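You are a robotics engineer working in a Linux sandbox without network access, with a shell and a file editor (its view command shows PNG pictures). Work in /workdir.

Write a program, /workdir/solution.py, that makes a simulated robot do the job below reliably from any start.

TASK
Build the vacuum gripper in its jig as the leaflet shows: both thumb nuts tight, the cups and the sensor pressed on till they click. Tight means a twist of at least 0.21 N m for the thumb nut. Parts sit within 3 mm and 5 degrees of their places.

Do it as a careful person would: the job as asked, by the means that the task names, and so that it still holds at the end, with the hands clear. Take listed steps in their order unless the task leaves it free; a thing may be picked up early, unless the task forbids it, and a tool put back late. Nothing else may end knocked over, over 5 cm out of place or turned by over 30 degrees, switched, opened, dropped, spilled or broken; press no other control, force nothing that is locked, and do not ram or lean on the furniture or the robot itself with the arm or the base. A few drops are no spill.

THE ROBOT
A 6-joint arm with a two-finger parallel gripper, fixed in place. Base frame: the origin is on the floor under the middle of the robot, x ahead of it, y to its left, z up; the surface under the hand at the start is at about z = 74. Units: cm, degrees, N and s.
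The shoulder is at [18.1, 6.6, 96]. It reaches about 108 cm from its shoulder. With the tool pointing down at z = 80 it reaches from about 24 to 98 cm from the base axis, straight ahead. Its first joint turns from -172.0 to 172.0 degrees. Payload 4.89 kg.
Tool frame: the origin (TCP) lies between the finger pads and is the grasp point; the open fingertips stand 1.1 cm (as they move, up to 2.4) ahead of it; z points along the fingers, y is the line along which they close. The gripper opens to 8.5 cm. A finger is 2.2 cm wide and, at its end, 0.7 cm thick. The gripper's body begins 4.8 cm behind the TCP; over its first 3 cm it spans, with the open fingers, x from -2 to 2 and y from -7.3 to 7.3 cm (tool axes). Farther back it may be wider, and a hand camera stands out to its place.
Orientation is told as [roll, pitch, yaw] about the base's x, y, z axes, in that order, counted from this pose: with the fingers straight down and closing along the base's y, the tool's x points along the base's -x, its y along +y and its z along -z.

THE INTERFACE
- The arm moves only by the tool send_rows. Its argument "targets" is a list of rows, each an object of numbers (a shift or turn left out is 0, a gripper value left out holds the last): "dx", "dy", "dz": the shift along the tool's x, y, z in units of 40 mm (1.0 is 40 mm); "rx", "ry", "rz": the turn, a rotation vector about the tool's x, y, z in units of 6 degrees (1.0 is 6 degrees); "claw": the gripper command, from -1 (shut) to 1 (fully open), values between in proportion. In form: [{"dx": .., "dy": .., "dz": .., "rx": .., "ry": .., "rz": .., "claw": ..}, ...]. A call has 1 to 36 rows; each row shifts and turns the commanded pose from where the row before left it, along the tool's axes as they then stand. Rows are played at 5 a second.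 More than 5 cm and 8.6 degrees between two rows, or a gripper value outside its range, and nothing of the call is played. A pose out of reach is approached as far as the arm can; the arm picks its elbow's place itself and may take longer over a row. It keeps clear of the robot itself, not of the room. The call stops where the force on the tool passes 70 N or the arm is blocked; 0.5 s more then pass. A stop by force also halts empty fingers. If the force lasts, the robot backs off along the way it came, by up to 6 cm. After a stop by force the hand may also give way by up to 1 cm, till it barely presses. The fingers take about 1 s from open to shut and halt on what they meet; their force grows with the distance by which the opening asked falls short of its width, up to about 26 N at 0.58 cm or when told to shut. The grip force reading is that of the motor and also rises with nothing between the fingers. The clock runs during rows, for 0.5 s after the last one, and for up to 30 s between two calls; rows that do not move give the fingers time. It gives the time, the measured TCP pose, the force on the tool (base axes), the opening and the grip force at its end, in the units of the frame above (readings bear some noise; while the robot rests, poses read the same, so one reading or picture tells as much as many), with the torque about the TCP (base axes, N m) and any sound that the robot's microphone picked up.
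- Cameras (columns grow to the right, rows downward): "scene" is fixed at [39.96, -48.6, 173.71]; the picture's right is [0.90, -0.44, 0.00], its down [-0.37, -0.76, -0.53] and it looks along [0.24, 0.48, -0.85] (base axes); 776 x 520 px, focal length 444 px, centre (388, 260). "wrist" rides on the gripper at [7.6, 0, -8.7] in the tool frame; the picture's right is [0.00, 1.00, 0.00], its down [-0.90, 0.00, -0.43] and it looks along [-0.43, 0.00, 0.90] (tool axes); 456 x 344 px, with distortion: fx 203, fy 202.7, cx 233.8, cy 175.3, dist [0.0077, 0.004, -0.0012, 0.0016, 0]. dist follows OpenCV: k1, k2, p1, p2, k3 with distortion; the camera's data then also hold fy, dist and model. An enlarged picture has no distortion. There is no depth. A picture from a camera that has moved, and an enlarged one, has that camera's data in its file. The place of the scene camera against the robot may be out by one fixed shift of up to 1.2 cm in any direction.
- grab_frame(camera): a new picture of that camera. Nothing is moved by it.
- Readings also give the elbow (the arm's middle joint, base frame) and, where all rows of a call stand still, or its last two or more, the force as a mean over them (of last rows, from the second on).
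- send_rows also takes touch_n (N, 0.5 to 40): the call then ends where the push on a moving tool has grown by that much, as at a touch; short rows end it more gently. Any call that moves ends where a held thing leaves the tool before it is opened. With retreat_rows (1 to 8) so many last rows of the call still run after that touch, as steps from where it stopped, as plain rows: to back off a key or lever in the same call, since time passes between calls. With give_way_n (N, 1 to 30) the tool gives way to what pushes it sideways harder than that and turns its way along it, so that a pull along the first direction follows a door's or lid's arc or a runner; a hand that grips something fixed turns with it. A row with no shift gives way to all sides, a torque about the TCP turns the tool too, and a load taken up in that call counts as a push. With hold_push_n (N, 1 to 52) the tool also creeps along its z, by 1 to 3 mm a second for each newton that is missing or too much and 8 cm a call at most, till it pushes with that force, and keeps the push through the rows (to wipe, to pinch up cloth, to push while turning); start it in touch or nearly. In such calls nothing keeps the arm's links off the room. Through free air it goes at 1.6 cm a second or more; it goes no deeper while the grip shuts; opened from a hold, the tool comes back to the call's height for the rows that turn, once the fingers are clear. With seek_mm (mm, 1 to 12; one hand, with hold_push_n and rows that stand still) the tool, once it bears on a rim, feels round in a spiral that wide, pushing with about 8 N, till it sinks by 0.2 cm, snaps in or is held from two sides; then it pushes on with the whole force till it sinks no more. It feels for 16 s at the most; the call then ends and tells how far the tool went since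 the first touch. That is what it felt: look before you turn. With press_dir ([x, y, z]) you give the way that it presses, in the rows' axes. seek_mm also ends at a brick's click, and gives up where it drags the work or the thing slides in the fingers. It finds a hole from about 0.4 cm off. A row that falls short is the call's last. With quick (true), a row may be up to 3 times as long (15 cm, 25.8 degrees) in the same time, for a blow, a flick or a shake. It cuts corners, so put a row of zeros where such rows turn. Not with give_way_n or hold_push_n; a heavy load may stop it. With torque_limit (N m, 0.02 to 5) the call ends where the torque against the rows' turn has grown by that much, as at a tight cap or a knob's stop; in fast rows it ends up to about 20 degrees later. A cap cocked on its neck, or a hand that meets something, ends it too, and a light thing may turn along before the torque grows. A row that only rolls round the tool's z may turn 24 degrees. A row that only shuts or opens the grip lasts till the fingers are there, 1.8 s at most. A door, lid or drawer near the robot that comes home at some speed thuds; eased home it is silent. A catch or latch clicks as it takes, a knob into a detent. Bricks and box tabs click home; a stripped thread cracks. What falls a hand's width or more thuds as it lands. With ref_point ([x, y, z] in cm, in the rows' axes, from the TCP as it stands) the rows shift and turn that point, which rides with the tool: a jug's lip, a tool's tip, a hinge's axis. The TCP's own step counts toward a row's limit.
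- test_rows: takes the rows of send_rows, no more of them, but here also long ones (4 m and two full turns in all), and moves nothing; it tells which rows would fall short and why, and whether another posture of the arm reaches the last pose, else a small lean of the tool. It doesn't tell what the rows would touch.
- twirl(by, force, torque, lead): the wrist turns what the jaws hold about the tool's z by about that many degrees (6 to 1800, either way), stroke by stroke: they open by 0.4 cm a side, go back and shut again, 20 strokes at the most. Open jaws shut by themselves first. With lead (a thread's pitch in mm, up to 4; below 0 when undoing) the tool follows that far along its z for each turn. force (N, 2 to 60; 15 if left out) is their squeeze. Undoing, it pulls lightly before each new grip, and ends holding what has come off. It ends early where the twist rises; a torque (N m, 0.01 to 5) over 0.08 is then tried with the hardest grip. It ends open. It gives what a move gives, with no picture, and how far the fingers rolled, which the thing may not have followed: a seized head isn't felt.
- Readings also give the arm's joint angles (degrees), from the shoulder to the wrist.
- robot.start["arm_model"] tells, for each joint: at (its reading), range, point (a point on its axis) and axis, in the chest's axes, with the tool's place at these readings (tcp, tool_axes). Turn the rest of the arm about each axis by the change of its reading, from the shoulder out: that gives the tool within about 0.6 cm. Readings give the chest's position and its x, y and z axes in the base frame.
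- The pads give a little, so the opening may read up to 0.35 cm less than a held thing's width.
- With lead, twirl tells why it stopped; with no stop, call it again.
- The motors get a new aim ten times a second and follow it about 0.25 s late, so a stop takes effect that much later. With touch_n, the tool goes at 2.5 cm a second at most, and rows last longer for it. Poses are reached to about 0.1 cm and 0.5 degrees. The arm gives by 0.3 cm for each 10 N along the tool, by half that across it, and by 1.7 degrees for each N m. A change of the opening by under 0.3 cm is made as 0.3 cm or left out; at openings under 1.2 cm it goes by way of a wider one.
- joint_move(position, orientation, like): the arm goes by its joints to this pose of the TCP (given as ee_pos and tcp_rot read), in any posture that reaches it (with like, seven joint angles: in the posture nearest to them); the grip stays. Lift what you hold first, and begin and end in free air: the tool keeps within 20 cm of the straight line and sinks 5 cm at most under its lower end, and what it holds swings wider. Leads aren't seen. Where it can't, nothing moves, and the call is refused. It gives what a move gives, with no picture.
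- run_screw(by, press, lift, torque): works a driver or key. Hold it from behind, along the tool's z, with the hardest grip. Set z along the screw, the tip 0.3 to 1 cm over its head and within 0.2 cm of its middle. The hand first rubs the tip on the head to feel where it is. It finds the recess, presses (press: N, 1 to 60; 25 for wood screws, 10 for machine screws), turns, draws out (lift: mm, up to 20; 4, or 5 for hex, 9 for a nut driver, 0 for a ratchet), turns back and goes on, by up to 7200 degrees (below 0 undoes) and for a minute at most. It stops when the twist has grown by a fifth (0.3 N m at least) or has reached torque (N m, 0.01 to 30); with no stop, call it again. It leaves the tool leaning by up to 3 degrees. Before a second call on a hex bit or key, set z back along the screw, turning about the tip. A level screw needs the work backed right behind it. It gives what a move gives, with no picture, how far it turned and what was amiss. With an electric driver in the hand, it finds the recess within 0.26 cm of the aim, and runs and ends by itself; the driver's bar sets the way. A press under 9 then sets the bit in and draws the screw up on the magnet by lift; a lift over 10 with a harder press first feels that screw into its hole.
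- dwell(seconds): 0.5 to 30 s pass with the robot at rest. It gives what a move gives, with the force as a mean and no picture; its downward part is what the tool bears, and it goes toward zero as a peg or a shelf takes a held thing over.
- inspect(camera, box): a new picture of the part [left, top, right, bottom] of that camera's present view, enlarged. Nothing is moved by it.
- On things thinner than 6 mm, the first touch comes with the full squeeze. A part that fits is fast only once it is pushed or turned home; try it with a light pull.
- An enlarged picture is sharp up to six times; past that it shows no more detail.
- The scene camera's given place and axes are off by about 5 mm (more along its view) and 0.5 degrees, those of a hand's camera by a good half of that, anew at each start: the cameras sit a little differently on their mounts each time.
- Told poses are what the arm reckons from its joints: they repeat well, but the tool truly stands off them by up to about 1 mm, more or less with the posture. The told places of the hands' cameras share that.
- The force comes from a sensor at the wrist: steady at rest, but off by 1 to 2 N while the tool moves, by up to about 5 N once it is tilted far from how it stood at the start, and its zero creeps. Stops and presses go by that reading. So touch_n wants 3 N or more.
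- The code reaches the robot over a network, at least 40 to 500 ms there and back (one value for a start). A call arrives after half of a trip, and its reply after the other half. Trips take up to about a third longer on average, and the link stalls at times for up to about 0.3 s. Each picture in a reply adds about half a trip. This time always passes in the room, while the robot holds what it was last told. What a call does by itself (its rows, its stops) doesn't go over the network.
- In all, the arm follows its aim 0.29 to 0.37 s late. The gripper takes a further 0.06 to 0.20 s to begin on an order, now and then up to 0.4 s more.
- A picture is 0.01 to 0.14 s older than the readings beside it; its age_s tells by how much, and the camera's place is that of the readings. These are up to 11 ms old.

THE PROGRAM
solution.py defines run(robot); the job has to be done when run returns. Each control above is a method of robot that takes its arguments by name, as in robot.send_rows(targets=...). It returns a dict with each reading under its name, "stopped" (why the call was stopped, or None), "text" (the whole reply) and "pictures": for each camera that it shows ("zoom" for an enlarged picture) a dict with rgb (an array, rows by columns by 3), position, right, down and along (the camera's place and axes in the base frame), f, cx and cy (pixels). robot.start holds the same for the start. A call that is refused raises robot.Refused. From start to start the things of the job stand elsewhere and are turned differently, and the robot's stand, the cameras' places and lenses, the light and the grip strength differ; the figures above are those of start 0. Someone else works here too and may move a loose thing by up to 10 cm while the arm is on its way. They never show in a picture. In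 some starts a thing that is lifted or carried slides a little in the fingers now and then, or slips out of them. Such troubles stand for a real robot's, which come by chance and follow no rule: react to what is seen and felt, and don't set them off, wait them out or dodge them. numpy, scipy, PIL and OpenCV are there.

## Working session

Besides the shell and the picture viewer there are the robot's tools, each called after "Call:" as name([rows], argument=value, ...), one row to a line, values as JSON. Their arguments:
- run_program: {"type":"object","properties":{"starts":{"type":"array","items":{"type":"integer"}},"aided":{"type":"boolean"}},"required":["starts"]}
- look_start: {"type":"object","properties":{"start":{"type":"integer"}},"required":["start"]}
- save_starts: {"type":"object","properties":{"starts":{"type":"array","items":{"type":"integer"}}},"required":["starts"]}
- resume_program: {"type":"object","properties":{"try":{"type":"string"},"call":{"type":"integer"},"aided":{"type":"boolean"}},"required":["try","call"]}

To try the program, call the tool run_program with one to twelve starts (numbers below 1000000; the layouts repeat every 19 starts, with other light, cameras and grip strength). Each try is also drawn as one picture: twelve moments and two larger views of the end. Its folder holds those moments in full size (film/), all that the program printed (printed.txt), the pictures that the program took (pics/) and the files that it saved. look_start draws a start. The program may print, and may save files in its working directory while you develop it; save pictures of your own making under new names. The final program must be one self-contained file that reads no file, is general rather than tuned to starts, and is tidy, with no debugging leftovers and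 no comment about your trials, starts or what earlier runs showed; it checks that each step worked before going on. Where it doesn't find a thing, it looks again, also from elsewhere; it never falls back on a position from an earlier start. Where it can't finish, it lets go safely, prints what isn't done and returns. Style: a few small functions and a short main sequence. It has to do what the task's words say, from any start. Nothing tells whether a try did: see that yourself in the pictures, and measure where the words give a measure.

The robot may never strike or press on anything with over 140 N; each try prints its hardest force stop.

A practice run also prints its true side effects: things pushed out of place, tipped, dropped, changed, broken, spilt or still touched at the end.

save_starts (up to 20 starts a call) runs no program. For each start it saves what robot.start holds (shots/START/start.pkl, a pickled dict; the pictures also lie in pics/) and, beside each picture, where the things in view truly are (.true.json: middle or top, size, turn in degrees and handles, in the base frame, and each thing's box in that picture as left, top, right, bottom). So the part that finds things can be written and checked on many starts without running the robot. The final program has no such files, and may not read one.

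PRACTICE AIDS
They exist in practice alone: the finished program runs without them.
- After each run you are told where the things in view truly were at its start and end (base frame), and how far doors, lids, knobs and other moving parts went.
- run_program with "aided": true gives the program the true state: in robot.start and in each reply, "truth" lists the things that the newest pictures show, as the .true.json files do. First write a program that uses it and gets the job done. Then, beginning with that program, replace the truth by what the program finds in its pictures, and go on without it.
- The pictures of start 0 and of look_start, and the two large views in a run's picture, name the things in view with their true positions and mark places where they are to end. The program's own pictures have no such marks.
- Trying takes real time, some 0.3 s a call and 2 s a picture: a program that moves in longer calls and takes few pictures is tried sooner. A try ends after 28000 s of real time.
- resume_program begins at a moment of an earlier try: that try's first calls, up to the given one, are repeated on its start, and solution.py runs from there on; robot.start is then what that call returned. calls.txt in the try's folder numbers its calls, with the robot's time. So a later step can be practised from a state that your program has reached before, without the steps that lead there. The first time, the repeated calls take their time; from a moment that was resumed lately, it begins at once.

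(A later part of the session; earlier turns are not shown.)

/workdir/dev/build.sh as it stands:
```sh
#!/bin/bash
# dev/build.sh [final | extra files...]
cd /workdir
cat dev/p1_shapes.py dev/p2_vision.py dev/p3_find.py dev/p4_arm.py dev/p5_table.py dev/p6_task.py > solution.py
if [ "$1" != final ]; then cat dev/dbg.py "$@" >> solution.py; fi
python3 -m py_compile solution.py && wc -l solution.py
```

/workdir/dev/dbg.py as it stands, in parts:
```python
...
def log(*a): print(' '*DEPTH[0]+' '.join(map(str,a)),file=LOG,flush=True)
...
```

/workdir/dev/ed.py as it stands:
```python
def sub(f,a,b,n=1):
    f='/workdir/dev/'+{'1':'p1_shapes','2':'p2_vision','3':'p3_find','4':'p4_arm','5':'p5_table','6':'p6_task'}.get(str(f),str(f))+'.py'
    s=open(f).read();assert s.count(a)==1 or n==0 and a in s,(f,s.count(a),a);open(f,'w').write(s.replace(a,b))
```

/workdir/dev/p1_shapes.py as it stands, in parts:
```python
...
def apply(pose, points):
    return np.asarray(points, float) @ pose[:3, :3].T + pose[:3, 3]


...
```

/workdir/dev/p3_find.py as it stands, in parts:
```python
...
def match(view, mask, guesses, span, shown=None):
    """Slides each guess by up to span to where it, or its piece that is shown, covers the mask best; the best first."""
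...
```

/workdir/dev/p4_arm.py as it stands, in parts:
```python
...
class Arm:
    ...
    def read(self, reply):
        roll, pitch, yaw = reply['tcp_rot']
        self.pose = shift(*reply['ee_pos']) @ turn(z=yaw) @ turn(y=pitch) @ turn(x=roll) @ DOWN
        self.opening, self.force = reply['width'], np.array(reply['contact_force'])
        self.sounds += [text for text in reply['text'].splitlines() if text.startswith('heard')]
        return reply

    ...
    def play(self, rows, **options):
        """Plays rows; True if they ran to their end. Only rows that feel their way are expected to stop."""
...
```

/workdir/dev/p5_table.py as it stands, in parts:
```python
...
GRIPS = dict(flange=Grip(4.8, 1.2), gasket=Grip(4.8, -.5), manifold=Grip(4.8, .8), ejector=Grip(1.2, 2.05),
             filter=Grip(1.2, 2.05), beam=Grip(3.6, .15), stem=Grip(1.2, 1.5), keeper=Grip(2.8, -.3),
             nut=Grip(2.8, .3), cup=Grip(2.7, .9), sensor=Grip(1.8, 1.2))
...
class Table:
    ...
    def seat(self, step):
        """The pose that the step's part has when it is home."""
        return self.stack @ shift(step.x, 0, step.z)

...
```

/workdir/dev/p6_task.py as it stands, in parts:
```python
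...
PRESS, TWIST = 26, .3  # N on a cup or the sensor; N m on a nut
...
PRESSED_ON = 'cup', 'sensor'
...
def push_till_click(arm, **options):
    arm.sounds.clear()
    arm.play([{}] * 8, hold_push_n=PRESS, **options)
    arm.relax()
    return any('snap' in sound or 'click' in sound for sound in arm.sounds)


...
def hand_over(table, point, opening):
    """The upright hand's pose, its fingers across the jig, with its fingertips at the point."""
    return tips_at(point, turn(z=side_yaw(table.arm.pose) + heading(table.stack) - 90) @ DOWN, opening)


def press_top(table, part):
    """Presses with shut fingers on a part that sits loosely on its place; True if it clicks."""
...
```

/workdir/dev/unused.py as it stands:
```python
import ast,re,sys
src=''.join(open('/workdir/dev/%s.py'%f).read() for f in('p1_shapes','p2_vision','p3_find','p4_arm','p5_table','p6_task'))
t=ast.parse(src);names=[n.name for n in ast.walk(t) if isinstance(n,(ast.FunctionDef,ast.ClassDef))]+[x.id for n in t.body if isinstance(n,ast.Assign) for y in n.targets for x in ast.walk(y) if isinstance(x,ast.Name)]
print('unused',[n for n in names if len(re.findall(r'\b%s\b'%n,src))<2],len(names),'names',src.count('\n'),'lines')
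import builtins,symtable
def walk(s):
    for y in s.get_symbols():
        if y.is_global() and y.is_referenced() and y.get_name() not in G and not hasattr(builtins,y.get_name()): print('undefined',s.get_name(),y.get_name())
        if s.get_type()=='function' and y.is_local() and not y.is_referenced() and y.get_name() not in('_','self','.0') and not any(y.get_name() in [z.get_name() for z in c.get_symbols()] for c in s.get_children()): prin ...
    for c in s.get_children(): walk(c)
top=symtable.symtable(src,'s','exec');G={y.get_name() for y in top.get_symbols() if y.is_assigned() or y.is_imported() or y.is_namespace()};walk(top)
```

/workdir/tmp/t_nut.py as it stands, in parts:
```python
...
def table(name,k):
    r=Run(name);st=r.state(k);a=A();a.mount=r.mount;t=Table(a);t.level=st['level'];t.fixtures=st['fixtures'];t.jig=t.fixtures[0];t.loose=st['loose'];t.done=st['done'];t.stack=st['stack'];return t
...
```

```bash
cd /workdir && sed -n 830,848p runs/028_start104/log.txt | cut -c1-230; python3 - <<'EOF'
import re,glob
# every press: kind, first-touch height, seek?, heard?
rows=[]
for f in sorted(glob.glob('runs/02[0158]_*/log.txt')):
    L=open(f).read().split('\n')
    for i,l in enumerate(L):
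        if '> press_home' in l:
            j=i+1
            while j<len(L) and not re.match(r' ?(> |!! )',L[j]): j+=1
            B=L[i:j+1];h=[float(x.split()[-1]) for x in B if '< height' in x]
            s=' '.join(B);kind=l.split()[2].split('@')[0]
            ev=''.join('S' if 'since the first' in x and 'heard' not in x else 'C' if 'heard' in x and 'since the first' in x else 'c' if 'heard' in x else '' for x in B)
            rows.append((kind,h[1] if len(h)>1 else None,ev+('!' if '!!' in s else ''),f.split('/')[1]))
import collections
for kind in('cup','sensor'):
    d=collections.defaultdict(list)
    for k,h,ev,f in rows:
        if k==kind: d[ev].append(h)
    for ev,hs in d.items(): print(kind,repr(ev),len(hs),sorted(hs) if len(hs)<40 else (min(hs),sorted(hs)[len(hs)//2],max(hs)))
print([r for r in rows if '!' in r[2]])
EOF
```

```text
  > press_top  cup(72.15 -20.09 84.14|-0.0 0.0 90.4) m0.00 t1015 r1764
   . 399 (72.17 -20.14 90.01|-0.1 -0.1 90.3) F[ 0.7 -0.1  1. ] w0.00 t1018.2 
   . 400 (72.18 -20.12 89.45|-0.1 -0.1 90.3) F[0.4 0.2 1. ] w0.00 t1019.5 
   . 401 (72.25 -20.12 88.95|-0.4 0.1 90.3) F[-2.1  0.9 24.7] w0.00 t1021.9 ['heard: snap']
   . 402 (72.19 -20.10 88.98|-0.4 0.2 90.3) F[ 0.5 -0.1  6.9] w0.00 t1022.9 
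   . 403 (72.18 -20.09 91.71|-0.4 0.1 90.3) F[ 0.7  0.5 -0.2] w0.00 t1024.4 
  < press_top True
 < finish_in_place True
> do  cup@-8.2 t1024 r1777
 < plan_grasp G(62.52 -10.23 77.34|-0.0 -0.0 0.0) o4.0 True s1.20
 < plan_grasp G(59.46 -36.04 77.34|0.0 -0.0 -0.0) o4.0 True s1.20
 < plan_grasp G(70.21 -53.68 77.34|0.0 -0.0 -0.0) o4.0 True s1.20
 > examine  cup(62.52 -10.23 74.02|-0.0 -0.0 0.0) m1.95 -0.00 t1024 r1777
  . 404 (64.43 -10.22 87.96|0.0 0.1 0.3) F[0.6 0.4 0.8] w0.00 t1028.5 
  update d176 + cup(62.53 -10.23 74.02|0.0 0.0 -0.0) m2.09 - 
 < examine cup(62.53 -10.23 74.02|0.0 0.0 -0.0) m2.09 
 < plan_grasp G(62.53 -10.23 77.34|0.0 -0.0 -0.0) o4.0 True s1.20
 > take  cup(62.53 -10.23 74.02|0.0 0.0 -0.0) m2.09  t1028 r1782
  < plan_grasp G(62.53 -10.23 77.34|0.0 -0.0 -0.0) o4.0 True s1.20
cup 'c' 151 (0.11, 0.2, 0.63)
cup 'Sc' 3 [0.67, 0.67, 0.71]
cup 'C' 1 [0.72]
cup 'S!' 1 [0.71]
sensor 'Sc' 5 [0.38, 0.47, 0.5, 0.52, 0.68]
sensor 'c' 26 [0.15, 0.16, 0.16, 0.18, 0.18, 0.18, 0.19, 0.21, 0.22, 0.22, 0.22, 0.22, 0.23, 0.23, 0.24, 0.24, 0.28, 0.31, 0.33, 0.33, 0.34, 0.35, 0.35, 0.36, 0.37, 0.38]
sensor 'C' 7 [0.38, 0.38, 0.41, 0.41, 0.42, 0.44, 0.45]
[('cup', 0.71, 'S!', '028_start104')]
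```

```bash
cd /workdir && python3 - <<'EOF'
import sys;sys.path.insert(0,'dev')
from ed import sub
sub(6,'''        grip = hand_over(table, apply(table.seat(cup), [0, -askew[cup], GRIPS['cup'].tips]), 2.8)
''','''        push = -askew[cup] - np.copysign(.17, askew[cup])  # cup and stem give a little before the rest follows
        grip = hand_over(table, apply(table.seat(cup), [0, push, GRIPS['cup'].tips]), 2.8)
''')
sub(6,'''def push_till_click(arm, **options):
    arm.sounds.clear()
    arm.play([{}] * 8, hold_push_n=PRESS, **options)''','''def push_till_click(arm, force=PRESS, **options):
    arm.sounds.clear()
    arm.play([{}] * 8, hold_push_n=force, **options)''')
sub(6,"def press_top(table, part):","def press_top(table, part, force):")
sub(6,"clicked = push_till_click(arm)","clicked = push_till_click(arm, force)")
sub(6,'''    if step.kind in PRESSED_ON:
        if press_top(table, part):
            return True
''','''    for force in (PRESS, PRESS + 6) if step.kind in PRESSED_ON else ():
        if part and press_top(table, part, force):
            return True
''')
EOF
dev/build.sh; python3 dev/unused.py | grep -v "unused local"
```

```text
1645 solution.py
unused [] 194 names 1563 lines
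```

Call:
run_program(starts=[107,108,109,110,111,112,113,114,115,121,131,132], aided=false)

```text
start 107: the program ran to its end; ended at 708 s after 406 calls; force stops 0; side effects: none; picture: runs/029_start107/film.png
truly, at the start (base frame, cm): arm flange middle [53.8, 18.5, 78.5], turned -109.0 degrees; flat gasket middle [77.5, 34.0, 75.2], turned -89.0 degrees; vacuum manifold middle [74.9, 47.8, 75.3], turned 17.0 degrees; gripper beam middle [91.6, 13.1, 74.6], turned 86.0 degrees; keeper strip middle [93.5, -28.6, 75.3], turned -87.0 degrees; ejector cartridge middle [72.9, -38.9, 75.6], turned 135.0 degrees; filter cartridge middle [51.7, -23.6, 75.6], turned 100.0 degrees; ejector cartridge middle [80.7, -45.2, 75.6], turned -155.0 degrees; cup stem middle [65.0, 2.6, 76.2], turned -39.0 degrees; cup stem middle [69.8, -16.8, 76.2], turned -86.0 degrees; cup stem middle [63.7, -23.5, 76.2], turned 158.0 degrees; cup stem middle [74.7, -23.9, 76.2], turned 30.0 degrees; thumb nut middle [72.6, -1.5, 74.7], turned -145.0 degrees; thumb nut middle [84.9, 35.7, 74.7], turned -6.0 degrees; suction cup middle [87.0, -19.8, 75.2], turned -95.0 degrees; suction cup middle [80.8, -49.3, 75.2], turned -172.0 degrees
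truly, at the end (base frame, cm): arm flange middle [82.0, -3.0, 79.5], turned -90.0 degrees; flat gasket middle [82.0, -2.9, 77.5], turned -90.0 degrees; vacuum manifold middle [82.0, -3.0, 79.0], turned 90.0 degrees; gripper beam middle [82.1, -3.0, 80.9], turned 91.0 degrees; keeper strip middle [93.5, -28.6, 75.3], turned -87.0 degrees; ejector cartridge middle [82.0, -4.8, 79.8], turned -134.0 degrees; filter cartridge middle [82.1, -3.0, 79.8], turned -169.0 degrees; ejector cartridge middle [82.0, -1.3, 79.8], turned 179.0 degrees; cup stem middle [78.9, 5.1, 76.0], turned 63.0 degrees; cup stem middle [82.2, -11.3, 82.8], turned 5.0 degrees; cup stem middle [82.1, -15.1, 82.8], turned -111.0 degrees; cup stem middle [82.0, 5.1, 82.8], turned -158.0 degrees; thumb nut middle [72.6, -1.5, 74.7], turned -145.0 degrees; thumb nut middle [84.9, 35.7, 74.7], turned -6.0 degrees; suction cup middle [87.0, -19.8, 75.2], turned -95.0 degrees; suction cup middle [80.8, -49.3, 75.2], turned -172.0 degrees
Trying again: the stem slipped.
Trying again: the stem slipped.
Trying again: there is no room to take the stem.
Trying again: there is no room to take the stem.
Trying again: there is no room to take the stem.
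Trying again: there is no room to take the stem.
Trying again: there is no room to take the stem.
Trying again: there is no room to take the stem.
Trying again: there is no room to take the stem.
Trying again: there is no room to take the stem.
Trying again: there is no room to take the stem.
Trying again: there is no room to take the stem.
Trying again: there is no room to take the stem.
Trying again: there is no room to take the stem.
Trying again: there is no room to take the stem.
Trying again: there is no room to take the stem.
Stopped: the stem could not be built in. Not built in: stem, keeper, nut, nut, cup, cup, cup, cup, sensor

start 108: the program ran to its end; ended at 1039 s after 472 calls; force stops 0; side effects: none; picture: runs/029_start108/film.png
truly, at the start (base frame, cm): arm flange middle [66.0, 5.2, 78.5], turned -86.0 degrees; flat gasket middle [77.7, 38.2, 75.2], turned -91.0 degrees; vacuum manifold middle [83.0, 25.1, 75.3], turned -102.0 degrees; gripper beam middle [92.0, 23.8, 74.6], turned -86.0 degrees; keeper strip middle [92.2, -19.8, 75.3], turned -87.0 degrees; ejector cartridge middle [78.0, -39.2, 75.6], turned -91.0 degrees; filter cartridge middle [86.5, -40.8, 75.6], turned 179.0 degrees; ejector cartridge middle [58.3, -9.0, 75.6], turned -74.0 degrees; cup stem middle [60.1, -4.3, 76.2], turned 96.0 degrees; cup stem middle [84.1, -13.5, 76.2], turned 83.0 degrees; cup stem middle [72.0, -14.7, 76.2], turned 150.0 degrees; cup stem middle [68.5, -10.5, 76.2], turned 19.0 degrees; thumb nut middle [69.7, 17.6, 74.7], turned -25.0 degrees; thumb nut middle [66.6, 27.4, 74.7], turned -14.0 degrees; suction cup middle [55.7, -38.7, 75.2], turned -73.0 degrees; suction cup middle [60.0, 2.6, 75.2], turned 74.0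 degrees
truly, at the end (base frame, cm): arm flange middle [82.0, 2.0, 79.5], turned -90.0 degrees; flat gasket middle [82.0, 2.0, 77.6], turned -89.0 degrees; vacuum manifold middle [82.0, 2.0, 79.0], turned -90.0 degrees; gripper beam middle [82.0, 1.9, 80.9], turned -90.0 degrees; keeper strip middle [82.0, 1.9, 81.8], turned -90.0 degrees; cup stem middle [82.1, -10.1, 82.8], turned -173.0 degrees; cup stem middle [81.9, 13.9, 82.8], turned 62.0 degrees; cup stem middle [82.0, -6.3, 82.8], turned -120.0 degrees; cup stem middle [81.9, 10.1, 82.8], turned 108.0 degrees; thumb nut middle [82.0, -1.4, 82.8], turned 30.0 degrees; thumb nut middle [82.0, 5.4, 82.8], turned 33.0 degrees; suction cup middle [82.1, -10.1, 85.4], turned 17.0 degrees; suction cup middle [81.9, 10.1, 85.4], turned 164.0 degrees; suction cup middle [81.9, 13.9, 85.4], turned 65.0 degrees; suction cup middle [82.0, -6.3, 85.4], turned -62.0 degrees; part sensor middle [82.0, 1.9, 83.2], turned 44.0 degrees
Trying again: the beam is not where it was.
Trying again: the sensor slipped.
cups x [82.03 81.91] jig [82.02 81.99]
The gripper is built.

start 109: the program ran to its end; ended at 1196 s after 508 calls; force stops 0; side effects: none; picture: runs/029_start109/film.png
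truly, at the start (base frame, cm): arm flange middle [59.8, 1.9, 78.5], turned 111.0 degrees; flat gasket middle [68.3, 44.1, 75.2], turned -85.0 degrees; vacuum manifold middle [55.2, 13.8, 75.3], turned 21.0 degrees; gripper beam middle [88.4, 42.5, 74.6], turned -82.0 degrees; keeper strip middle [83.0, -13.5, 75.3], turned -90.0 degrees; ejector cartridge middle [88.7, -22.4, 75.6], turned -52.0 degrees; filter cartridge middle [86.7, -27.5, 75.6], turned -6.0 degrees; ejector cartridge middle [65.1, -9.9, 75.6], turned -179.0 degrees; cup stem middle [64.4, 17.6, 76.2], turned 14.0 degrees; cup stem middle [77.8, -25.1, 76.2], turned 135.0 degrees; cup stem middle [41.3, -13.3, 76.2], turned 41.0 degrees; cup stem middle [92.5, -23.1, 76.2], turned 122.0 degrees; thumb nut middle [57.7, 49.2, 74.7], turned -77.0 degrees; thumb nut middle [73.0, 56.2, 74.7], turned -47.0 degrees; suction cup middle [83.3, 12.0, 75.2], turned 108.0 degrees; suction cup middle [58.9, -26.5, 75.2], turned 155.0 degrees
truly, at the end (base frame, cm): arm flange middle [72.0, 7.0, 79.5], turned 90.0 degrees; flat gasket middle [72.1, 7.0, 77.6], turned -90.0 degrees; vacuum manifold middle [72.0, 7.0, 79.0], turned 90.0 degrees; gripper beam middle [72.1, 6.9, 80.9], turned -89.0 degrees; keeper strip middle [72.0, 7.0, 81.8], turned -90.0 degrees; cup stem middle [71.9, 15.1, 82.8], turned 102.0 degrees; cup stem middle [71.9, 19.0, 82.8], turned -133.0 degrees; cup stem middle [72.2, -5.1, 82.8], turned 132.0 degrees; cup stem middle [72.2, -1.3, 82.8], turned -147.0 degrees; thumb nut middle [72.0, 3.6, 82.8], turned -17.0 degrees; thumb nut middle [72.0, 10.4, 82.8], turned 0.0 degrees; suction cup middle [71.9, 15.1, 85.4], turned -161.0 degrees; suction cup middle [72.2, -1.3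, 85.4], turned -114.0 degrees; suction cup middle [71.9, 19.0, 85.4], turned -33.0 degrees; suction cup middle [72.2, -5.1, 85.4], turned -104.0 degrees; part sensor middle [72.0, 7.0, 83.2], turned 136.0 degrees
Trying again: the cup has slid in the fingers.
cups x [72.09 71.88] jig [71.91 72.08]
cups x [72.06 71.97] jig [71.91 72.04]
The gripper is built.

start 110: the program ran to its end; ended at 1346 s after 543 calls; force stops 0; side effects: none; picture: runs/029_start110/film.png
truly, at the start (base frame, cm): arm flange middle [60.7, 30.4, 78.5], turned -109.0 degrees; flat gasket middle [73.3, 34.1, 75.2], turned -97.0 degrees; vacuum manifold middle [64.0, 18.0, 75.3], turned 170.0 degrees; gripper beam middle [87.3, 19.1, 74.6], turned -84.0 degrees; keeper strip middle [89.4, -22.2, 75.3], turned -93.0 degrees; ejector cartridge middle [86.7, -45.0, 75.6], turned 115.0 degrees; filter cartridge middle [69.8, -20.0, 75.6], turned 57.0 degrees; ejector cartridge middle [85.6, -3.1, 75.6], turned 159.0 degrees; cup stem middle [66.3, -1.5, 76.2], turned -43.0 degrees; cup stem middle [65.1, -18.7, 76.2], turned -21.0 degrees; cup stem middle [74.7, -44.5, 76.2], turned 156.0 degrees; cup stem middle [68.5, -6.4, 76.2], turned -174.0 degrees; thumb nut middle [64.9, 4.5, 74.7], turned 148.0 degrees; thumb nut middle [97.4, 28.7, 74.7], turned 88.0 degrees; suction cup middle [67.5, -31.4, 75.2], turned 55.0 degrees; suction cup middle [51.7, -21.9, 75.2], turned -64.0 degrees
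truly, at the end (base frame, cm): arm flange middle [77.1, -3.0, 79.5], turned -90.0 degrees; flat gasket middle [77.0, -3.0, 77.6], turned -90.0 degrees; vacuum manifold middle [77.1, -3.0, 79.0], turned -90.0 degrees; gripper beam middle [77.0, -3.0, 80.9], turned -90.0 degrees; keeper strip middle [77.0, -3.0, 81.8], turned -90.0 degrees; cup stem middle [77.1, 9.0, 82.8], turned 48.0 degrees; cup stem middle [77.0, -15.0, 82.8], turned 70.0 degrees; cup stem middle [77.1, -11.2, 82.8], turned -34.0 degrees; cup stem middle [77.0, 5.2, 82.8], turned 110.0 degrees; thumb nut middle [77.1, -6.4, 82.9], turned -149.0 degrees; thumb nut middle [77.1, 0.4, 82.9], turned 116.0 degrees; suction cup middle [77.1, 9.0, 85.4], turned 82.0 degrees; suction cup middle [77.1, -11.2, 85.4], turned 124.0 degrees; suction cup middle [77.0, 5.2, 85.4], turned 102.0 degrees; suction cup middle [77.0, -15.0, 85.4], turned 55.0 degrees; part sensor middle [77.0, -3.0, 83.2], turned -177.0 degrees
Trying again: the ejector slipped.
Trying again: the stem slipped.
Trying again: the nut slipped.
Trying again: the cup slipped.
Trying again: the cup slipped.
cups x [76.99 77.06] jig [76.99 77.01]
The gripper is built.

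start 111: the program ran to its end; ended at 1113 s after 484 calls; force stops 0; side effects: none; picture: runs/029_start111/film.png
truly, at the start (base frame, cm): arm flange middle [48.9, 15.6, 78.5], turned -65.0 degrees; flat gasket middle [68.0, 38.5, 75.2], turned -90.0 degrees; vacuum manifold middle [86.0, 46.3, 75.3], turned -19.0 degrees; gripper beam middle [83.6, 17.4, 74.6], turned -90.0 degrees; keeper strip middle [83.0, -18.5, 75.3], turned -90.0 degrees; ejector cartridge middle [62.7, -25.1, 75.6], turned -22.0 degrees; filter cartridge middle [53.5, -7.4, 75.6], turned -83.0 degrees; ejector cartridge middle [78.6, -13.3, 75.6], turned -173.0 degrees; cup stem middle [61.1, -12.0, 76.2], turned -63.0 degrees; cup stem middle [84.8, -0.3, 76.2], turned 124.0 degrees; cup stem middle [61.3, -16.9, 76.2], turned 56.0 degrees; cup stem middle [52.1, -32.9, 76.2], turned 129.0 degrees; thumb nut middle [74.5, 29.0, 74.7], turned 167.0 degrees; thumb nut middle [64.3, 50.9, 74.7], turned -27.0 degrees; suction cup middle [60.7, 4.2, 75.2], turned -116.0 degrees; suction cup middle [50.3, -2.9, 75.2], turned 27.0 degrees
truly, at the end (base frame, cm): arm flange middle [72.0, 2.0, 79.5], turned -90.0 degrees; flat gasket middle [72.0, 2.0, 77.6], turned -90.0 degrees; vacuum manifold middle [72.0, 2.0, 79.0], turned -90.0 degrees; gripper beam middle [72.0, 2.0, 80.9], turned -90.0 degrees; keeper strip middle [72.0, 1.9, 81.8], turned -90.0 degrees; cup stem middle [72.0, 10.1, 82.8], turned -124.0 degrees; cup stem middle [72.1, -10.1, 82.8], turned -146.0 degrees; cup stem middle [72.0, 13.9, 82.8], turned 146.0 degrees; cup stem middle [72.1, -6.3, 82.8], turned -141.0 degrees; thumb nut middle [72.0, 5.4, 82.8], turned -166.0 degrees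; thumb nut middle [72.0, -1.4, 82.8], turned 31.0 degrees; suction cup middle [72.0, 13.9, 85.4], turned -27.0 degrees; suction cup middle [72.1, -6.3, 85.4], turned 117.0 degrees; suction cup middle [72.0, 10.1, 85.4], turned 143.0 degrees; suction cup middle [72.1, -10.1, 85.4], turned 29.0 degrees; part sensor middle [72.0, 1.9, 83.2], turned 62.0 degrees
Trying again: the sensor slipped.
Trying again: the arm was stopped: stopped in row 1: the held thing left the tool; the commanded pose is now the measured one.
cups x [71.97 71.97] jig [71.88 71.97]
The gripper is built.

start 112: the program ran to its end; ended at 1065 s after 442 calls; force stops 0; side effects: none; picture: runs/029_start112/film.png
truly, at the start (base frame, cm): arm flange middle [53.8, 26.4, 78.5], turned -25.0 degrees; flat gasket middle [73.0, 43.5, 75.2], turned -90.0 degrees; vacuum manifold middle [76.6, 30.8, 75.3], turned -99.0 degrees; gripper beam middle [87.3, 33.5, 74.6], turned -86.0 degrees; keeper strip middle [88.2, -15.1, 75.3], turned -89.0 degrees; ejector cartridge middle [92.8, -14.2, 75.6], turned 84.0 degrees; filter cartridge middle [76.7, -39.6, 75.6], turned -158.0 degrees; ejector cartridge middle [83.5, -22.3, 75.6], turned -141.0 degrees; cup stem middle [54.9, -29.3, 76.2], turned 135.0 degrees; cup stem middle [68.7, -10.9, 76.2], turned -81.0 degrees; cup stem middle [64.8, 1.5, 76.2], turned -116.0 degrees; cup stem middle [64.5, -3.3, 76.2], turned -117.0 degrees; thumb nut middle [65.2, 11.5, 74.7], turned -50.0 degrees; thumb nut middle [102.0, 29.2, 74.7], turned -110.0 degrees; suction cup middle [52.8, -20.5, 75.2], turned 112.0 degrees; suction cup middle [69.2, 6.3, 75.2], turned -99.0 degrees
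truly, at the end (base frame, cm): arm flange middle [77.0, 7.0, 79.5], turned -90.0 degrees; vacuum manifold middle [77.0, 6.9, 79.0], turned -90.0 degrees; gripper beam middle [77.0, 6.9, 80.9], turned -90.0 degrees; keeper strip middle [77.0, 6.9, 81.8], turned -90.0 degrees; cup stem middle [77.0, -1.3, 82.8], turned -135.0 degrees; cup stem middle [77.0, -5.1, 82.8], turned 9.0 degrees; cup stem middle [77.1, 15.1, 82.8], turned -68.0 degrees; thumb nut middle [77.0, 3.6, 82.8], turned 1.0 degrees; thumb nut middle [77.0, 10.4, 82.8], turned -68.0 degrees; suction cup middle [77.0, -1.3, 85.4], turned -159.0 degrees; suction cup middle [77.0, -5.1, 85.4], turned -9.0 degrees; suction cup middle [77.1, 15.1, 85.4], turned -71.0 degrees; suction cup middle [77.2, 18.9, 85.4], turned 101.0 degrees; part sensor middle [77.0, 6.9, 83.2], turned -105.0 degrees; leaflet middle [105.6, -2.6, 87.3], turned -89.0 degrees
cups x [76.94 77.06] jig [76.98 76.94]
The gripper is built.

start 113: the program ran to its end; ended at 1114 s after 489 calls; force stops 0; side effects: none; picture: runs/029_start113/film.png
truly, at the start (base frame, cm): arm flange middle [70.9, 55.0, 78.5], turned -163.0 degrees; flat gasket middle [73.3, 42.8, 75.2], turned -86.0 degrees; vacuum manifold middle [52.5, 20.3, 75.3], turned 93.0 degrees; gripper beam middle [83.0, 38.8, 74.6], turned 96.0 degrees; keeper strip middle [86.6, -19.5, 75.3], turned -95.0 degrees; ejector cartridge middle [94.7, -21.9, 75.6], turned -91.0 degrees; filter cartridge middle [68.1, -31.6, 75.6], turned -16.0 degrees; ejector cartridge middle [83.8, -37.6, 75.6], turned 52.0 degrees; cup stem middle [60.7, 23.0, 76.2], turned -75.0 degrees; cup stem middle [91.1, 4.9, 76.2], turned -147.0 degrees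; cup stem middle [67.9, -6.6, 76.2], turned -32.0 degrees; cup stem middle [57.2, -6.4, 76.2], turned 97.0 degrees; thumb nut middle [101.7, 32.9, 74.7], turned -119.0 degrees; thumb nut middle [65.8, 25.4, 74.7], turned -29.0 degrees; suction cup middle [69.0, -13.7, 75.2], turned -177.0 degrees; suction cup middle [64.1, 7.9, 75.2], turned -140.0 degrees
truly, at the end (base frame, cm): arm flange middle [77.0, 7.0, 79.5], turned -90.0 degrees; flat gasket middle [77.0, 7.1, 77.6], turned -91.0 degrees; vacuum manifold middle [77.0, 7.0, 79.0], turned 90.0 degrees; gripper beam middle [77.0, 7.0, 80.9], turned 90.0 degrees; keeper strip middle [77.0, 7.0, 81.8], turned -90.0 degrees; cup stem middle [77.0, -1.2, 82.8], turned 14.0 degrees; cup stem middle [77.1, 15.1, 82.8], turned -57.0 degrees; cup stem middle [77.1, 19.0, 82.8], turned 58.0 degrees; cup stem middle [77.0, -5.0, 82.8], turned -174.0 degrees; thumb nut middle [77.0, 10.4, 82.8], turned -69.0 degrees; thumb nut middle [77.0, 3.6, 82.8], turned 27.0 degrees; suction cup middle [77.1, 15.1, 85.4], turned -87.0 degrees; suction cup middle [77.0, -1.2, 85.4], turned -52.0 degrees; suction cup middle [77.0, -5.0, 85.4], turned -138.0 degrees; suction cup middle [77.1, 19.0, 85.4], turned 66.0 degrees; part sensor middle [77.0, 7.0, 83.2], turned 97.0 degrees
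cups x [76.99 77.2 ] jig [77.06 77.17]
The gripper is built.

start 114: the program ran to its end; ended at 1284 s after 534 calls; force stops 0; side effects: none; picture: runs/029_start114/film.png
truly, at the start (base frame, cm): arm flange middle [83.0, 53.1, 78.5], turned -57.0 degrees; flat gasket middle [67.8, 38.2, 75.2], turned -91.0 degrees; vacuum manifold middle [50.3, 39.9, 75.3], turned 9.0 degrees; gripper beam middle [82.1, 23.9, 74.6], turned -76.0 degrees; keeper strip middle [86.1, -20.0, 75.0], turned -96.0 degrees; ejector cartridge middle [55.8, -23.6, 75.6], turned -86.0 degrees; filter cartridge middle [78.6, -30.4, 75.6], turned 50.0 degrees; ejector cartridge middle [71.3, -43.1, 75.6], turned -24.0 degrees; cup stem middle [58.5, -17.6, 76.2], turned 134.0 degrees; cup stem middle [49.9, -3.8, 76.2], turned 125.0 degrees; cup stem middle [58.9, -2.5, 76.2], turned 120.0 degrees; cup stem middle [64.5, -16.4, 76.2], turned 166.0 degrees; thumb nut middle [61.1, 29.5, 74.7], turned 34.0 degrees; thumb nut middle [94.8, 30.2, 74.7], turned -153.0 degrees; suction cup middle [57.4, 6.9, 75.2], turned -80.0 degrees; suction cup middle [54.6, -9.7, 75.2], turned 81.0 degrees
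truly, at the end (base frame, cm): arm flange middle [72.0, 2.0, 79.5], turned -90.0 degrees; vacuum manifold middle [72.0, 2.0, 79.0], turned 90.0 degrees; gripper beam middle [71.9, 2.0, 80.9], turned -90.0 degrees; keeper strip middle [72.0, 2.0, 81.8], turned -90.0 degrees; cup stem middle [71.9, -6.2, 82.8], turned -145.0 degrees; cup stem middle [72.0, 10.1, 82.8], turned -149.0 degrees; cup stem middle [72.0, 13.9, 82.8], turned 86.0 degrees; thumb nut middle [72.0, -1.4, 82.8], turned -18.0 degrees; thumb nut middle [72.0, 5.4, 82.8], turned -67.0 degrees; suction cup middle [71.9, -6.2, 85.4], turned 10.0 degrees; suction cup middle [71.9, -10.0, 85.4], turned 170.0 degrees; suction cup middle [72.0, 13.9, 85.4], turned -72.0 degrees; suction cup middle [72.0, 10.1, 85.4], turned -167.0 degrees; part sensor middle [72.0, 2.0, 83.2], turned -162.0 degrees; leaflet middle [101.3, 2.9, 87.3], turned -90.0 degrees
Trying again: the nut slipped.
Trying again: the nut slipped.
cups x [71.83 71.91] jig [71.92 71.91]
The gripper is built.

start 115: the program ran to its end; ended at 1249 s after 576 calls; force stops 0; side effects: none; picture: runs/029_start115/film.png
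truly, at the start (base frame, cm): arm flange middle [49.3, -2.0, 78.5], turned 131.0 degrees; flat gasket middle [67.9, 37.9, 75.2], turned -89.0 degrees; vacuum manifold middle [64.3, 24.1, 75.3], turned -4.0 degrees; gripper beam middle [82.2, 21.3, 74.6], turned -93.0 degrees; keeper strip middle [83.0, -18.5, 75.3], turned -90.0 degrees; ejector cartridge middle [41.6, -10.1, 75.6], turned -5.0 degrees; filter cartridge middle [78.5, -17.1, 75.6], turned 96.0 degrees; ejector cartridge middle [68.3, -27.5, 75.9], turned -40.0 degrees; cup stem middle [54.0, -12.5, 76.2], turned 124.0 degrees; cup stem middle [75.9, -46.2, 76.2], turned -77.0 degrees; cup stem middle [60.7, 9.9, 76.2], turned -168.0 degrees; cup stem middle [56.2, -16.6, 76.2], turned -116.0 degrees; thumb nut middle [74.3, 28.5, 74.7], turned 155.0 degrees; thumb nut middle [73.4, 47.2, 74.7], turned -3.0 degrees; suction cup middle [51.0, -25.5, 75.2], turned 112.0 degrees; suction cup middle [63.3, -27.3, 75.2], turned -103.0 degrees
truly, at the end (base frame, cm): arm flange middle [72.0, 2.0, 79.5], turned 90.0 degrees; flat gasket middle [72.0, 2.0, 77.6], turned -90.0 degrees; vacuum manifold middle [72.1, 2.0, 79.0], turned 89.0 degrees; gripper beam middle [72.0, 2.0, 80.9], turned -90.0 degrees; keeper strip middle [72.0, 2.0, 81.8], turned -91.0 degrees; cup stem middle [72.1, 13.9, 82.8], turned -147.0 degrees; cup stem middle [72.0, -6.3, 82.8], turned 12.0 degrees; cup stem middle [71.9, -10.1, 82.8], turned -79.0 degrees; cup stem middle [72.1, 10.1, 82.8], turned 168.0 degrees; thumb nut middle [72.0, 5.4, 82.8], turned 158.0 degrees; thumb nut middle [72.0, -1.4, 82.8], turned 74.0 degrees; suction cup middle [72.0, -6.3, 85.4], turned -158.0 degrees; suction cup middle [72.1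, 10.1, 85.4], turned -14.0 degrees; suction cup middle [71.9, -10.1, 85.4], turned 16.0 degrees; suction cup middle [72.1, 13.9, 85.4], turned 30.0 degrees; part sensor middle [72.0, 2.0, 83.2], turned 14.0 degrees
Trying again: the stem slipped.
Trying again: the nut slipped.
Trying again: the nut slipped.
Trying again: the nut is not where it was.
Trying again: the nut is not where it was.
Trying again: the nut is not where it was.
cups x [71.89 72.12] jig [71.97 71.99]
The gripper is built.

start 121: the program ran to its end; ended at 1101 s after 483 calls; force stops 0; side effects: none; picture: runs/029_start121/film.png
truly, at the start (base frame, cm): arm flange middle [66.9, 18.9, 78.5], turned -103.0 degrees; flat gasket middle [68.0, 33.5, 75.2], turned -90.0 degrees; vacuum manifold middle [56.3, 6.1, 75.3], turned 168.0 degrees; gripper beam middle [88.1, 30.4, 74.6], turned 1.0 degrees; keeper strip middle [85.7, -25.2, 75.0], turned -94.0 degrees; ejector cartridge middle [69.7, -19.8, 74.8], turned 155.0 degrees; filter cartridge middle [64.9, -39.4, 75.6], turned 104.0 degrees; ejector cartridge middle [62.7, -31.6, 75.6], turned 85.0 degrees; cup stem middle [85.3, 11.3, 76.2], turned 40.0 degrees; cup stem middle [80.7, -11.8, 76.2], turned 0.0 degrees; cup stem middle [60.3, -4.2, 76.2], turned -14.0 degrees; cup stem middle [87.5, 5.3, 76.2], turned -136.0 degrees; thumb nut middle [85.0, 38.0, 74.7], turned -26.0 degrees; thumb nut middle [61.3, 40.9, 74.7], turned -136.0 degrees; suction cup middle [56.0, -17.9, 75.2], turned 168.0 degrees; suction cup middle [58.4, -8.0, 75.2], turned 180.0 degrees
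truly, at the end (base frame, cm): arm flange middle [72.0, -3.0, 79.5], turned -90.0 degrees; flat gasket middle [72.0, -3.1, 77.6], turned -90.0 degrees; vacuum manifold middle [72.0, -3.0, 79.0], turned 90.0 degrees; gripper beam middle [72.0, -3.1, 80.9], turned 90.0 degrees; keeper strip middle [71.9, -3.0, 81.8], turned -90.0 degrees; cup stem middle [72.1, -11.3, 82.8], turned 130.0 degrees; cup stem middle [72.1, -15.1, 82.8], turned 90.0 degrees; cup stem middle [72.0, 9.0, 82.8], turned 40.0 degrees; cup stem middle [72.0, 5.1, 82.8], turned -46.0 degrees; thumb nut middle [72.0, -6.5, 82.8], turned 33.0 degrees; thumb nut middle [72.0, 0.3, 82.8], turned -83.0 degrees; suction cup middle [72.1, -15.1, 85.4], turned -102.0 degrees; suction cup middle [72.1, -11.3, 85.4], turned -90.0 degrees; suction cup middle [72.0, 5.1, 85.4], turned -90.0 degrees; suction cup middle [72.0, 9.0, 85.4], turned -153.0 degrees; part sensor middle [71.9, -3.0, 83.2], turned 84.0 degrees
cups x [72.09 71.93] jig [71.92 72.02]
cups x [72.01 71.97] jig [71.95 72.06]
The gripper is built.

start 131: the program ran to its end; ended at 1041 s after 455 calls; force stops 0; side effects: none; picture: runs/029_start131/film.png
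truly, at the start (base frame, cm): arm flange middle [53.8, 26.4, 78.5], turned -25.0 degrees; flat gasket middle [73.0, 43.5, 75.2], turned -90.0 degrees; vacuum manifold middle [76.6, 30.8, 75.3], turned -99.0 degrees; gripper beam middle [87.3, 33.5, 74.6], turned -86.0 degrees; keeper strip middle [88.2, -15.1, 75.3], turned -89.0 degrees; ejector cartridge middle [92.8, -14.2, 75.6], turned 84.0 degrees; filter cartridge middle [76.7, -39.6, 75.6], turned -158.0 degrees; ejector cartridge middle [83.5, -22.3, 75.6], turned -141.0 degrees; cup stem middle [54.9, -29.3, 76.2], turned 135.0 degrees; cup stem middle [68.7, -10.9, 76.2], turned -81.0 degrees; cup stem middle [64.8, 1.5, 76.2], turned -116.0 degrees; cup stem middle [64.5, -3.3, 76.2], turned -117.0 degrees; thumb nut middle [65.2, 11.5, 74.7], turned -50.0 degrees; thumb nut middle [102.0, 29.2, 74.7], turned -110.0 degrees; suction cup middle [52.8, -20.5, 75.2], turned 112.0 degrees; suction cup middle [69.2, 6.3, 75.2], turned -99.0 degrees
truly, at the end (base frame, cm): arm flange middle [77.0, 7.0, 79.5], turned -90.0 degrees; flat gasket middle [77.1, 6.9, 77.6], turned -90.0 degrees; vacuum manifold middle [77.0, 6.9, 79.0], turned -90.0 degrees; gripper beam middle [77.0, 6.9, 80.9], turned -90.0 degrees; keeper strip middle [77.0, 6.9, 81.8], turned -90.0 degrees; cup stem middle [77.0, -1.3, 82.8], turned -135.0 degrees; cup stem middle [77.0, -5.2, 82.8], turned 10.0 degrees; cup stem middle [77.0, 18.9, 82.8], turned -27.0 degrees; cup stem middle [77.0, 15.1, 82.8], turned -67.0 degrees; thumb nut middle [77.0, 3.6, 82.8], turned -3.0 degrees; thumb nut middle [77.0, 10.4, 82.8], turned -69.0 degrees; suction cup middle [77.0, 18.9, 85.4], turned -158.0 degrees; suction cup middle [77.0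, -5.2, 85.4], turned -9.0 degrees; suction cup middle [77.0, 15.1, 85.4], turned -70.0 degrees; suction cup middle [77.0, -1.3, 85.4], turned 101.0 degrees; part sensor middle [77.0, 6.9, 83.2], turned -106.0 degrees
cups x [76.91 77.  ] jig [76.91 77.  ]
The gripper is built.

start 132: the program ran to its end; ended at 1131 s after 505 calls; force stops 0; side effects: none; picture: runs/029_start132/film.png
truly, at the start (base frame, cm): arm flange middle [70.9, 55.0, 78.5], turned -163.0 degrees; flat gasket middle [73.3, 42.8, 75.2], turned -86.0 degrees; vacuum manifold middle [52.5, 20.3, 75.3], turned 93.0 degrees; gripper beam middle [83.0, 38.8, 74.6], turned 96.0 degrees; keeper strip middle [86.6, -19.5, 75.3], turned -95.0 degrees; ejector cartridge middle [94.7, -21.9, 75.6], turned -91.0 degrees; filter cartridge middle [68.1, -31.6, 75.6], turned -16.0 degrees; ejector cartridge middle [83.8, -37.6, 75.6], turned 52.0 degrees; cup stem middle [60.7, 23.0, 76.2], turned -75.0 degrees; cup stem middle [91.1, 4.9, 76.2], turned -147.0 degrees; cup stem middle [67.9, -6.6, 76.2], turned -32.0 degrees; cup stem middle [57.2, -6.4, 76.2], turned 97.0 degrees; thumb nut middle [101.7, 32.9, 74.7], turned -119.0 degrees; thumb nut middle [65.8, 25.4, 74.7], turned -29.0 degrees; suction cup middle [69.0, -13.7, 75.2], turned -177.0 degrees; suction cup middle [64.1, 7.9, 75.2], turned -140.0 degrees
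truly, at the end (base frame, cm): arm flange middle [77.0, 7.0, 79.5], turned -90.0 degrees; flat gasket middle [77.0, 6.9, 77.6], turned -90.0 degrees; vacuum manifold middle [77.0, 7.0, 79.0], turned 90.0 degrees; gripper beam middle [77.0, 6.9, 80.9], turned 90.0 degrees; keeper strip middle [77.0, 6.9, 81.8], turned -91.0 degrees; cup stem middle [77.0, -1.3, 82.8], turned 14.0 degrees; cup stem middle [77.1, 18.9, 82.8], turned -57.0 degrees; cup stem middle [77.1, 15.1, 82.8], turned 57.0 degrees; cup stem middle [76.9, -5.1, 82.8], turned -173.0 degrees; thumb nut middle [77.0, 10.4, 82.8], turned -66.0 degrees; thumb nut middle [77.0, 3.6, 82.8], turned 28.0 degrees; suction cup middle [77.1, 15.1, 85.4], turned -87.0 degrees; suction cup middle [77.0, -1.3, 85.4], turned -51.0 degrees; suction cup middle [76.9, -5.1, 85.4], turned -138.0 degrees; suction cup middle [77.1, 18.9, 85.4], turned 66.0 degrees; part sensor middle [77.0, 6.9, 83.2], turned 98.0 degrees
Trying again: the fingers missed the nut.
cups x [76.78 77.13] jig [76.99 76.97]
cups x [76.89 77.09] jig [76.96 76.93]
cups x [76.88 77.02] jig [76.96 76.95]
The gripper is built.
```

```bash
cd /workdir; cp solution.py bak/clean_v4b.py; n=$(grep -n '> do *stem@12' runs/029_start107/log.txt | cut -d: -f1); sed -n "$n,+130p" runs/029_start107/log.txt | grep -v '^ *\. ' | cut -c1-210 | head -75
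```

```text
> do  stem@12 t453 r801
 > examine  stem(78.13 7.12 76.71|180.0 85.0 109.8) m1.31 0 t453 r802
  update d136 + stem(77.47 6.97 76.71|-180.0 85.0 119.5) m1.36 - 
 < examine stem(77.47 6.97 76.71|-180.0 85.0 119.5) m1.36 
 > make_room  stem(77.47 6.97 76.71|-180.0 85.0 119.5) m1.36 t457 r807
 !! make_room Setback('there is no room to take the stem')
 > recover  t457 r807
  update d137 + nut(72.63 -1.44 73.94|-0.0 -0.0 -0.0) m1.96 - 
 > finish_in_place  stem@12 t463 r814
  > seen_at_seat  stem@12 t463 r814
   fit sight_stack stack 0.49 d [ 0.05 -0.02  0.  ] [0.  0.  0.3] (82.02 -3.05 73.94|-0.0 -0.0 90.7) d138
   fit seen_at_seat stem 0.17 d [-0.01 -0.03 -0.16] [ 0. -0. -0.] (81.86 8.92 80.37|-0.0 -0.0 90.7) d139
   < shows_paint 0.00
   fit sight_stack stack 0.68 d [-0.02  0.02  0.  ] [ 0.   0.  -0.3] (82.00 -3.03 73.94|-0.0 -0.0 90.4) d140
   fit seen_at_seat stem 0.17 d [ 0.04 -0.01 -0.24] [ 0. -0.  0.] (81.95 8.96 80.30|-0.0 -0.0 90.4) d141
   < shows_paint 0.00
   < shows_paint 0.00
 < finish_in_place False
 > examine  stem(77.47 6.97 76.71|-180.0 85.0 119.5) m1.36 0 t474 r827
  update d142 + stem(77.69 7.03 76.71|-180.0 85.0 117.2) m1.38 - 
 < examine stem(77.69 7.03 76.71|-180.0 85.0 117.2) m1.38 
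 > make_room  stem(77.69 7.03 76.71|-180.0 85.0 117.2) m1.38 t478 r832
 !! make_room Setback('there is no room to take the stem')
 > recover  t478 r832
  update d143 +  - 
 > finish_in_place  stem@12 t482 r838
  > seen_at_seat  stem@12 t482 r838
   fit sight_stack stack 0.51 d [0.05 0.01 0.  ] [0.  0.  0.4] (82.05 -3.03 73.94|-0.0 -0.0 90.8) d144
   fit seen_at_seat stem 0.21 d [-0.   -0.03 -0.18] [ 0. -0.  0.] (81.89 8.94 80.36|-0.0 -0.0 90.8) d145
   < shows_paint 0.00
   fit sight_stack stack 0.67 d [-0.09  0.02  0.  ] [ 0.   0.  -0.4] (81.97 -3.00 73.94|-0.0 -0.0 90.4) d146
   fit seen_at_seat stem 0.19 d [ 0.01 -0.01 -0.27] [ 0. -0.  0.] (81.90 8.99 80.27|-0.0 -0.0 90.4) d147
   < shows_paint 0.00
   < shows_paint 0.00
 < finish_in_place False
 > examine  stem(77.69 7.03 76.71|-180.0 85.0 117.2) m1.38 0 t492 r848
  update d148 + stem(77.71 7.04 76.71|-180.0 85.0 117.0) m1.38 - 
 < examine stem(77.71 7.04 76.71|-180.0 85.0 117.0) m1.38 
 > make_room  stem(77.71 7.04 76.71|-180.0 85.0 117.0) m1.38 t497 r853
 !! make_room Setback('there is no room to take the stem')
 > recover  t497 r853
  update d149 + stem(77.88 7.11 76.71|-180.0 85.0 115.3) m1.40 - 
 > finish_in_place  stem@12 t501 r859
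  > seen_at_seat  stem@12 t501 r859
   fit sight_stack stack 0.50 d [ 0.06 -0.    0.  ] [0.  0.  0.4] (82.03 -3.00 73.94|-0.0 -0.0 90.8) d150
   fit seen_at_seat stem 0.18 d [-0.01 -0.03 -0.17] [ 0.  0. -0.] (81.85 8.96 80.37|0.0 -0.0 90.8) d151
   < shows_paint 0.00
   fit sight_stack stack 0.69 d [-0.03 -0.04  0.  ] [ 0.   0.  -0.3] (82.00 -3.04 73.94|-0.0 -0.0 90.5) d152
   fit seen_at_seat stem 0.24 d [-0.02  0.01  0.81] [0.  0.1 0. ] (81.88 8.97 81.35|0.1 -0.0 90.5) d153
   < shows_paint 0.00
   < shows_paint 0.00
 < finish_in_place False
 > examine  stem(77.88 7.11 76.71|-180.0 85.0 115.3) m1.40 0 t511 r870
  update d154 + stem(77.69 7.05 76.71|-180.0 85.0 117.5) m1.39 - 
 < examine stem(77.69 7.05 76.71|-180.0 85.0 117.5) m1.39 
 > make_room  stem(77.69 7.05 76.71|-180.0 85.0 117.5) m1.39 t515 r875
 !! make_room Setback('there is no room to take the stem')
 > recover  t515 r875
  update d155 + stem(77.90 7.11 76.71|-180.0 85.0 115.3) m1.42 - 
 > finish_in_place  stem@12 t520 r881
  > seen_at_seat  stem@12 t520 r881
   fit sight_stack stack 0.49 d [ 0.05 -0.01  0.  ] [0.  0.  0.3] (82.05 -3.06 73.94|-0.0 -0.0 90.8) d156
   fit seen_at_seat stem 0.16 d [-0.01 -0.03 -0.16] [0. 0. 0.] (81.88 8.92 80.38|-0.0 -0.0 90.8) d157
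   < shows_paint 0.00
   fit sight_stack stack 0.70 d [-0.06  0.03  0.  ] [ 0.   0.  -0.4] (81.98 -3.03 73.94|-0.0 -0.0 90.4) d158
   fit seen_at_seat stem 0.13 d [ 0.03 -0.03 -0.21] [ 0. -0.  0.] (81.94 8.95 80.32|-0.0 -0.0 90.4) d159
   < shows_paint 0.00
   < shows_paint 0.00
 < finish_in_place False
 > examine  stem(77.90 7.11 76.71|-180.0 85.0 115.3) m1.42 0 t530 r892
  update d160 + stem(77.71 7.05 76.71|-180.0 85.0 116.6) m1.35 - 
 < examine stem(77.71 7.05 76.71|-180.0 85.0 116.6) m1.35 
 > make_room  stem(77.71 7.05 76.71|-180.0 85.0 116.6) m1.35 t534 r898
 !! make_room Setback('there is no room to take the stem')
 > recover  t534 r898
```

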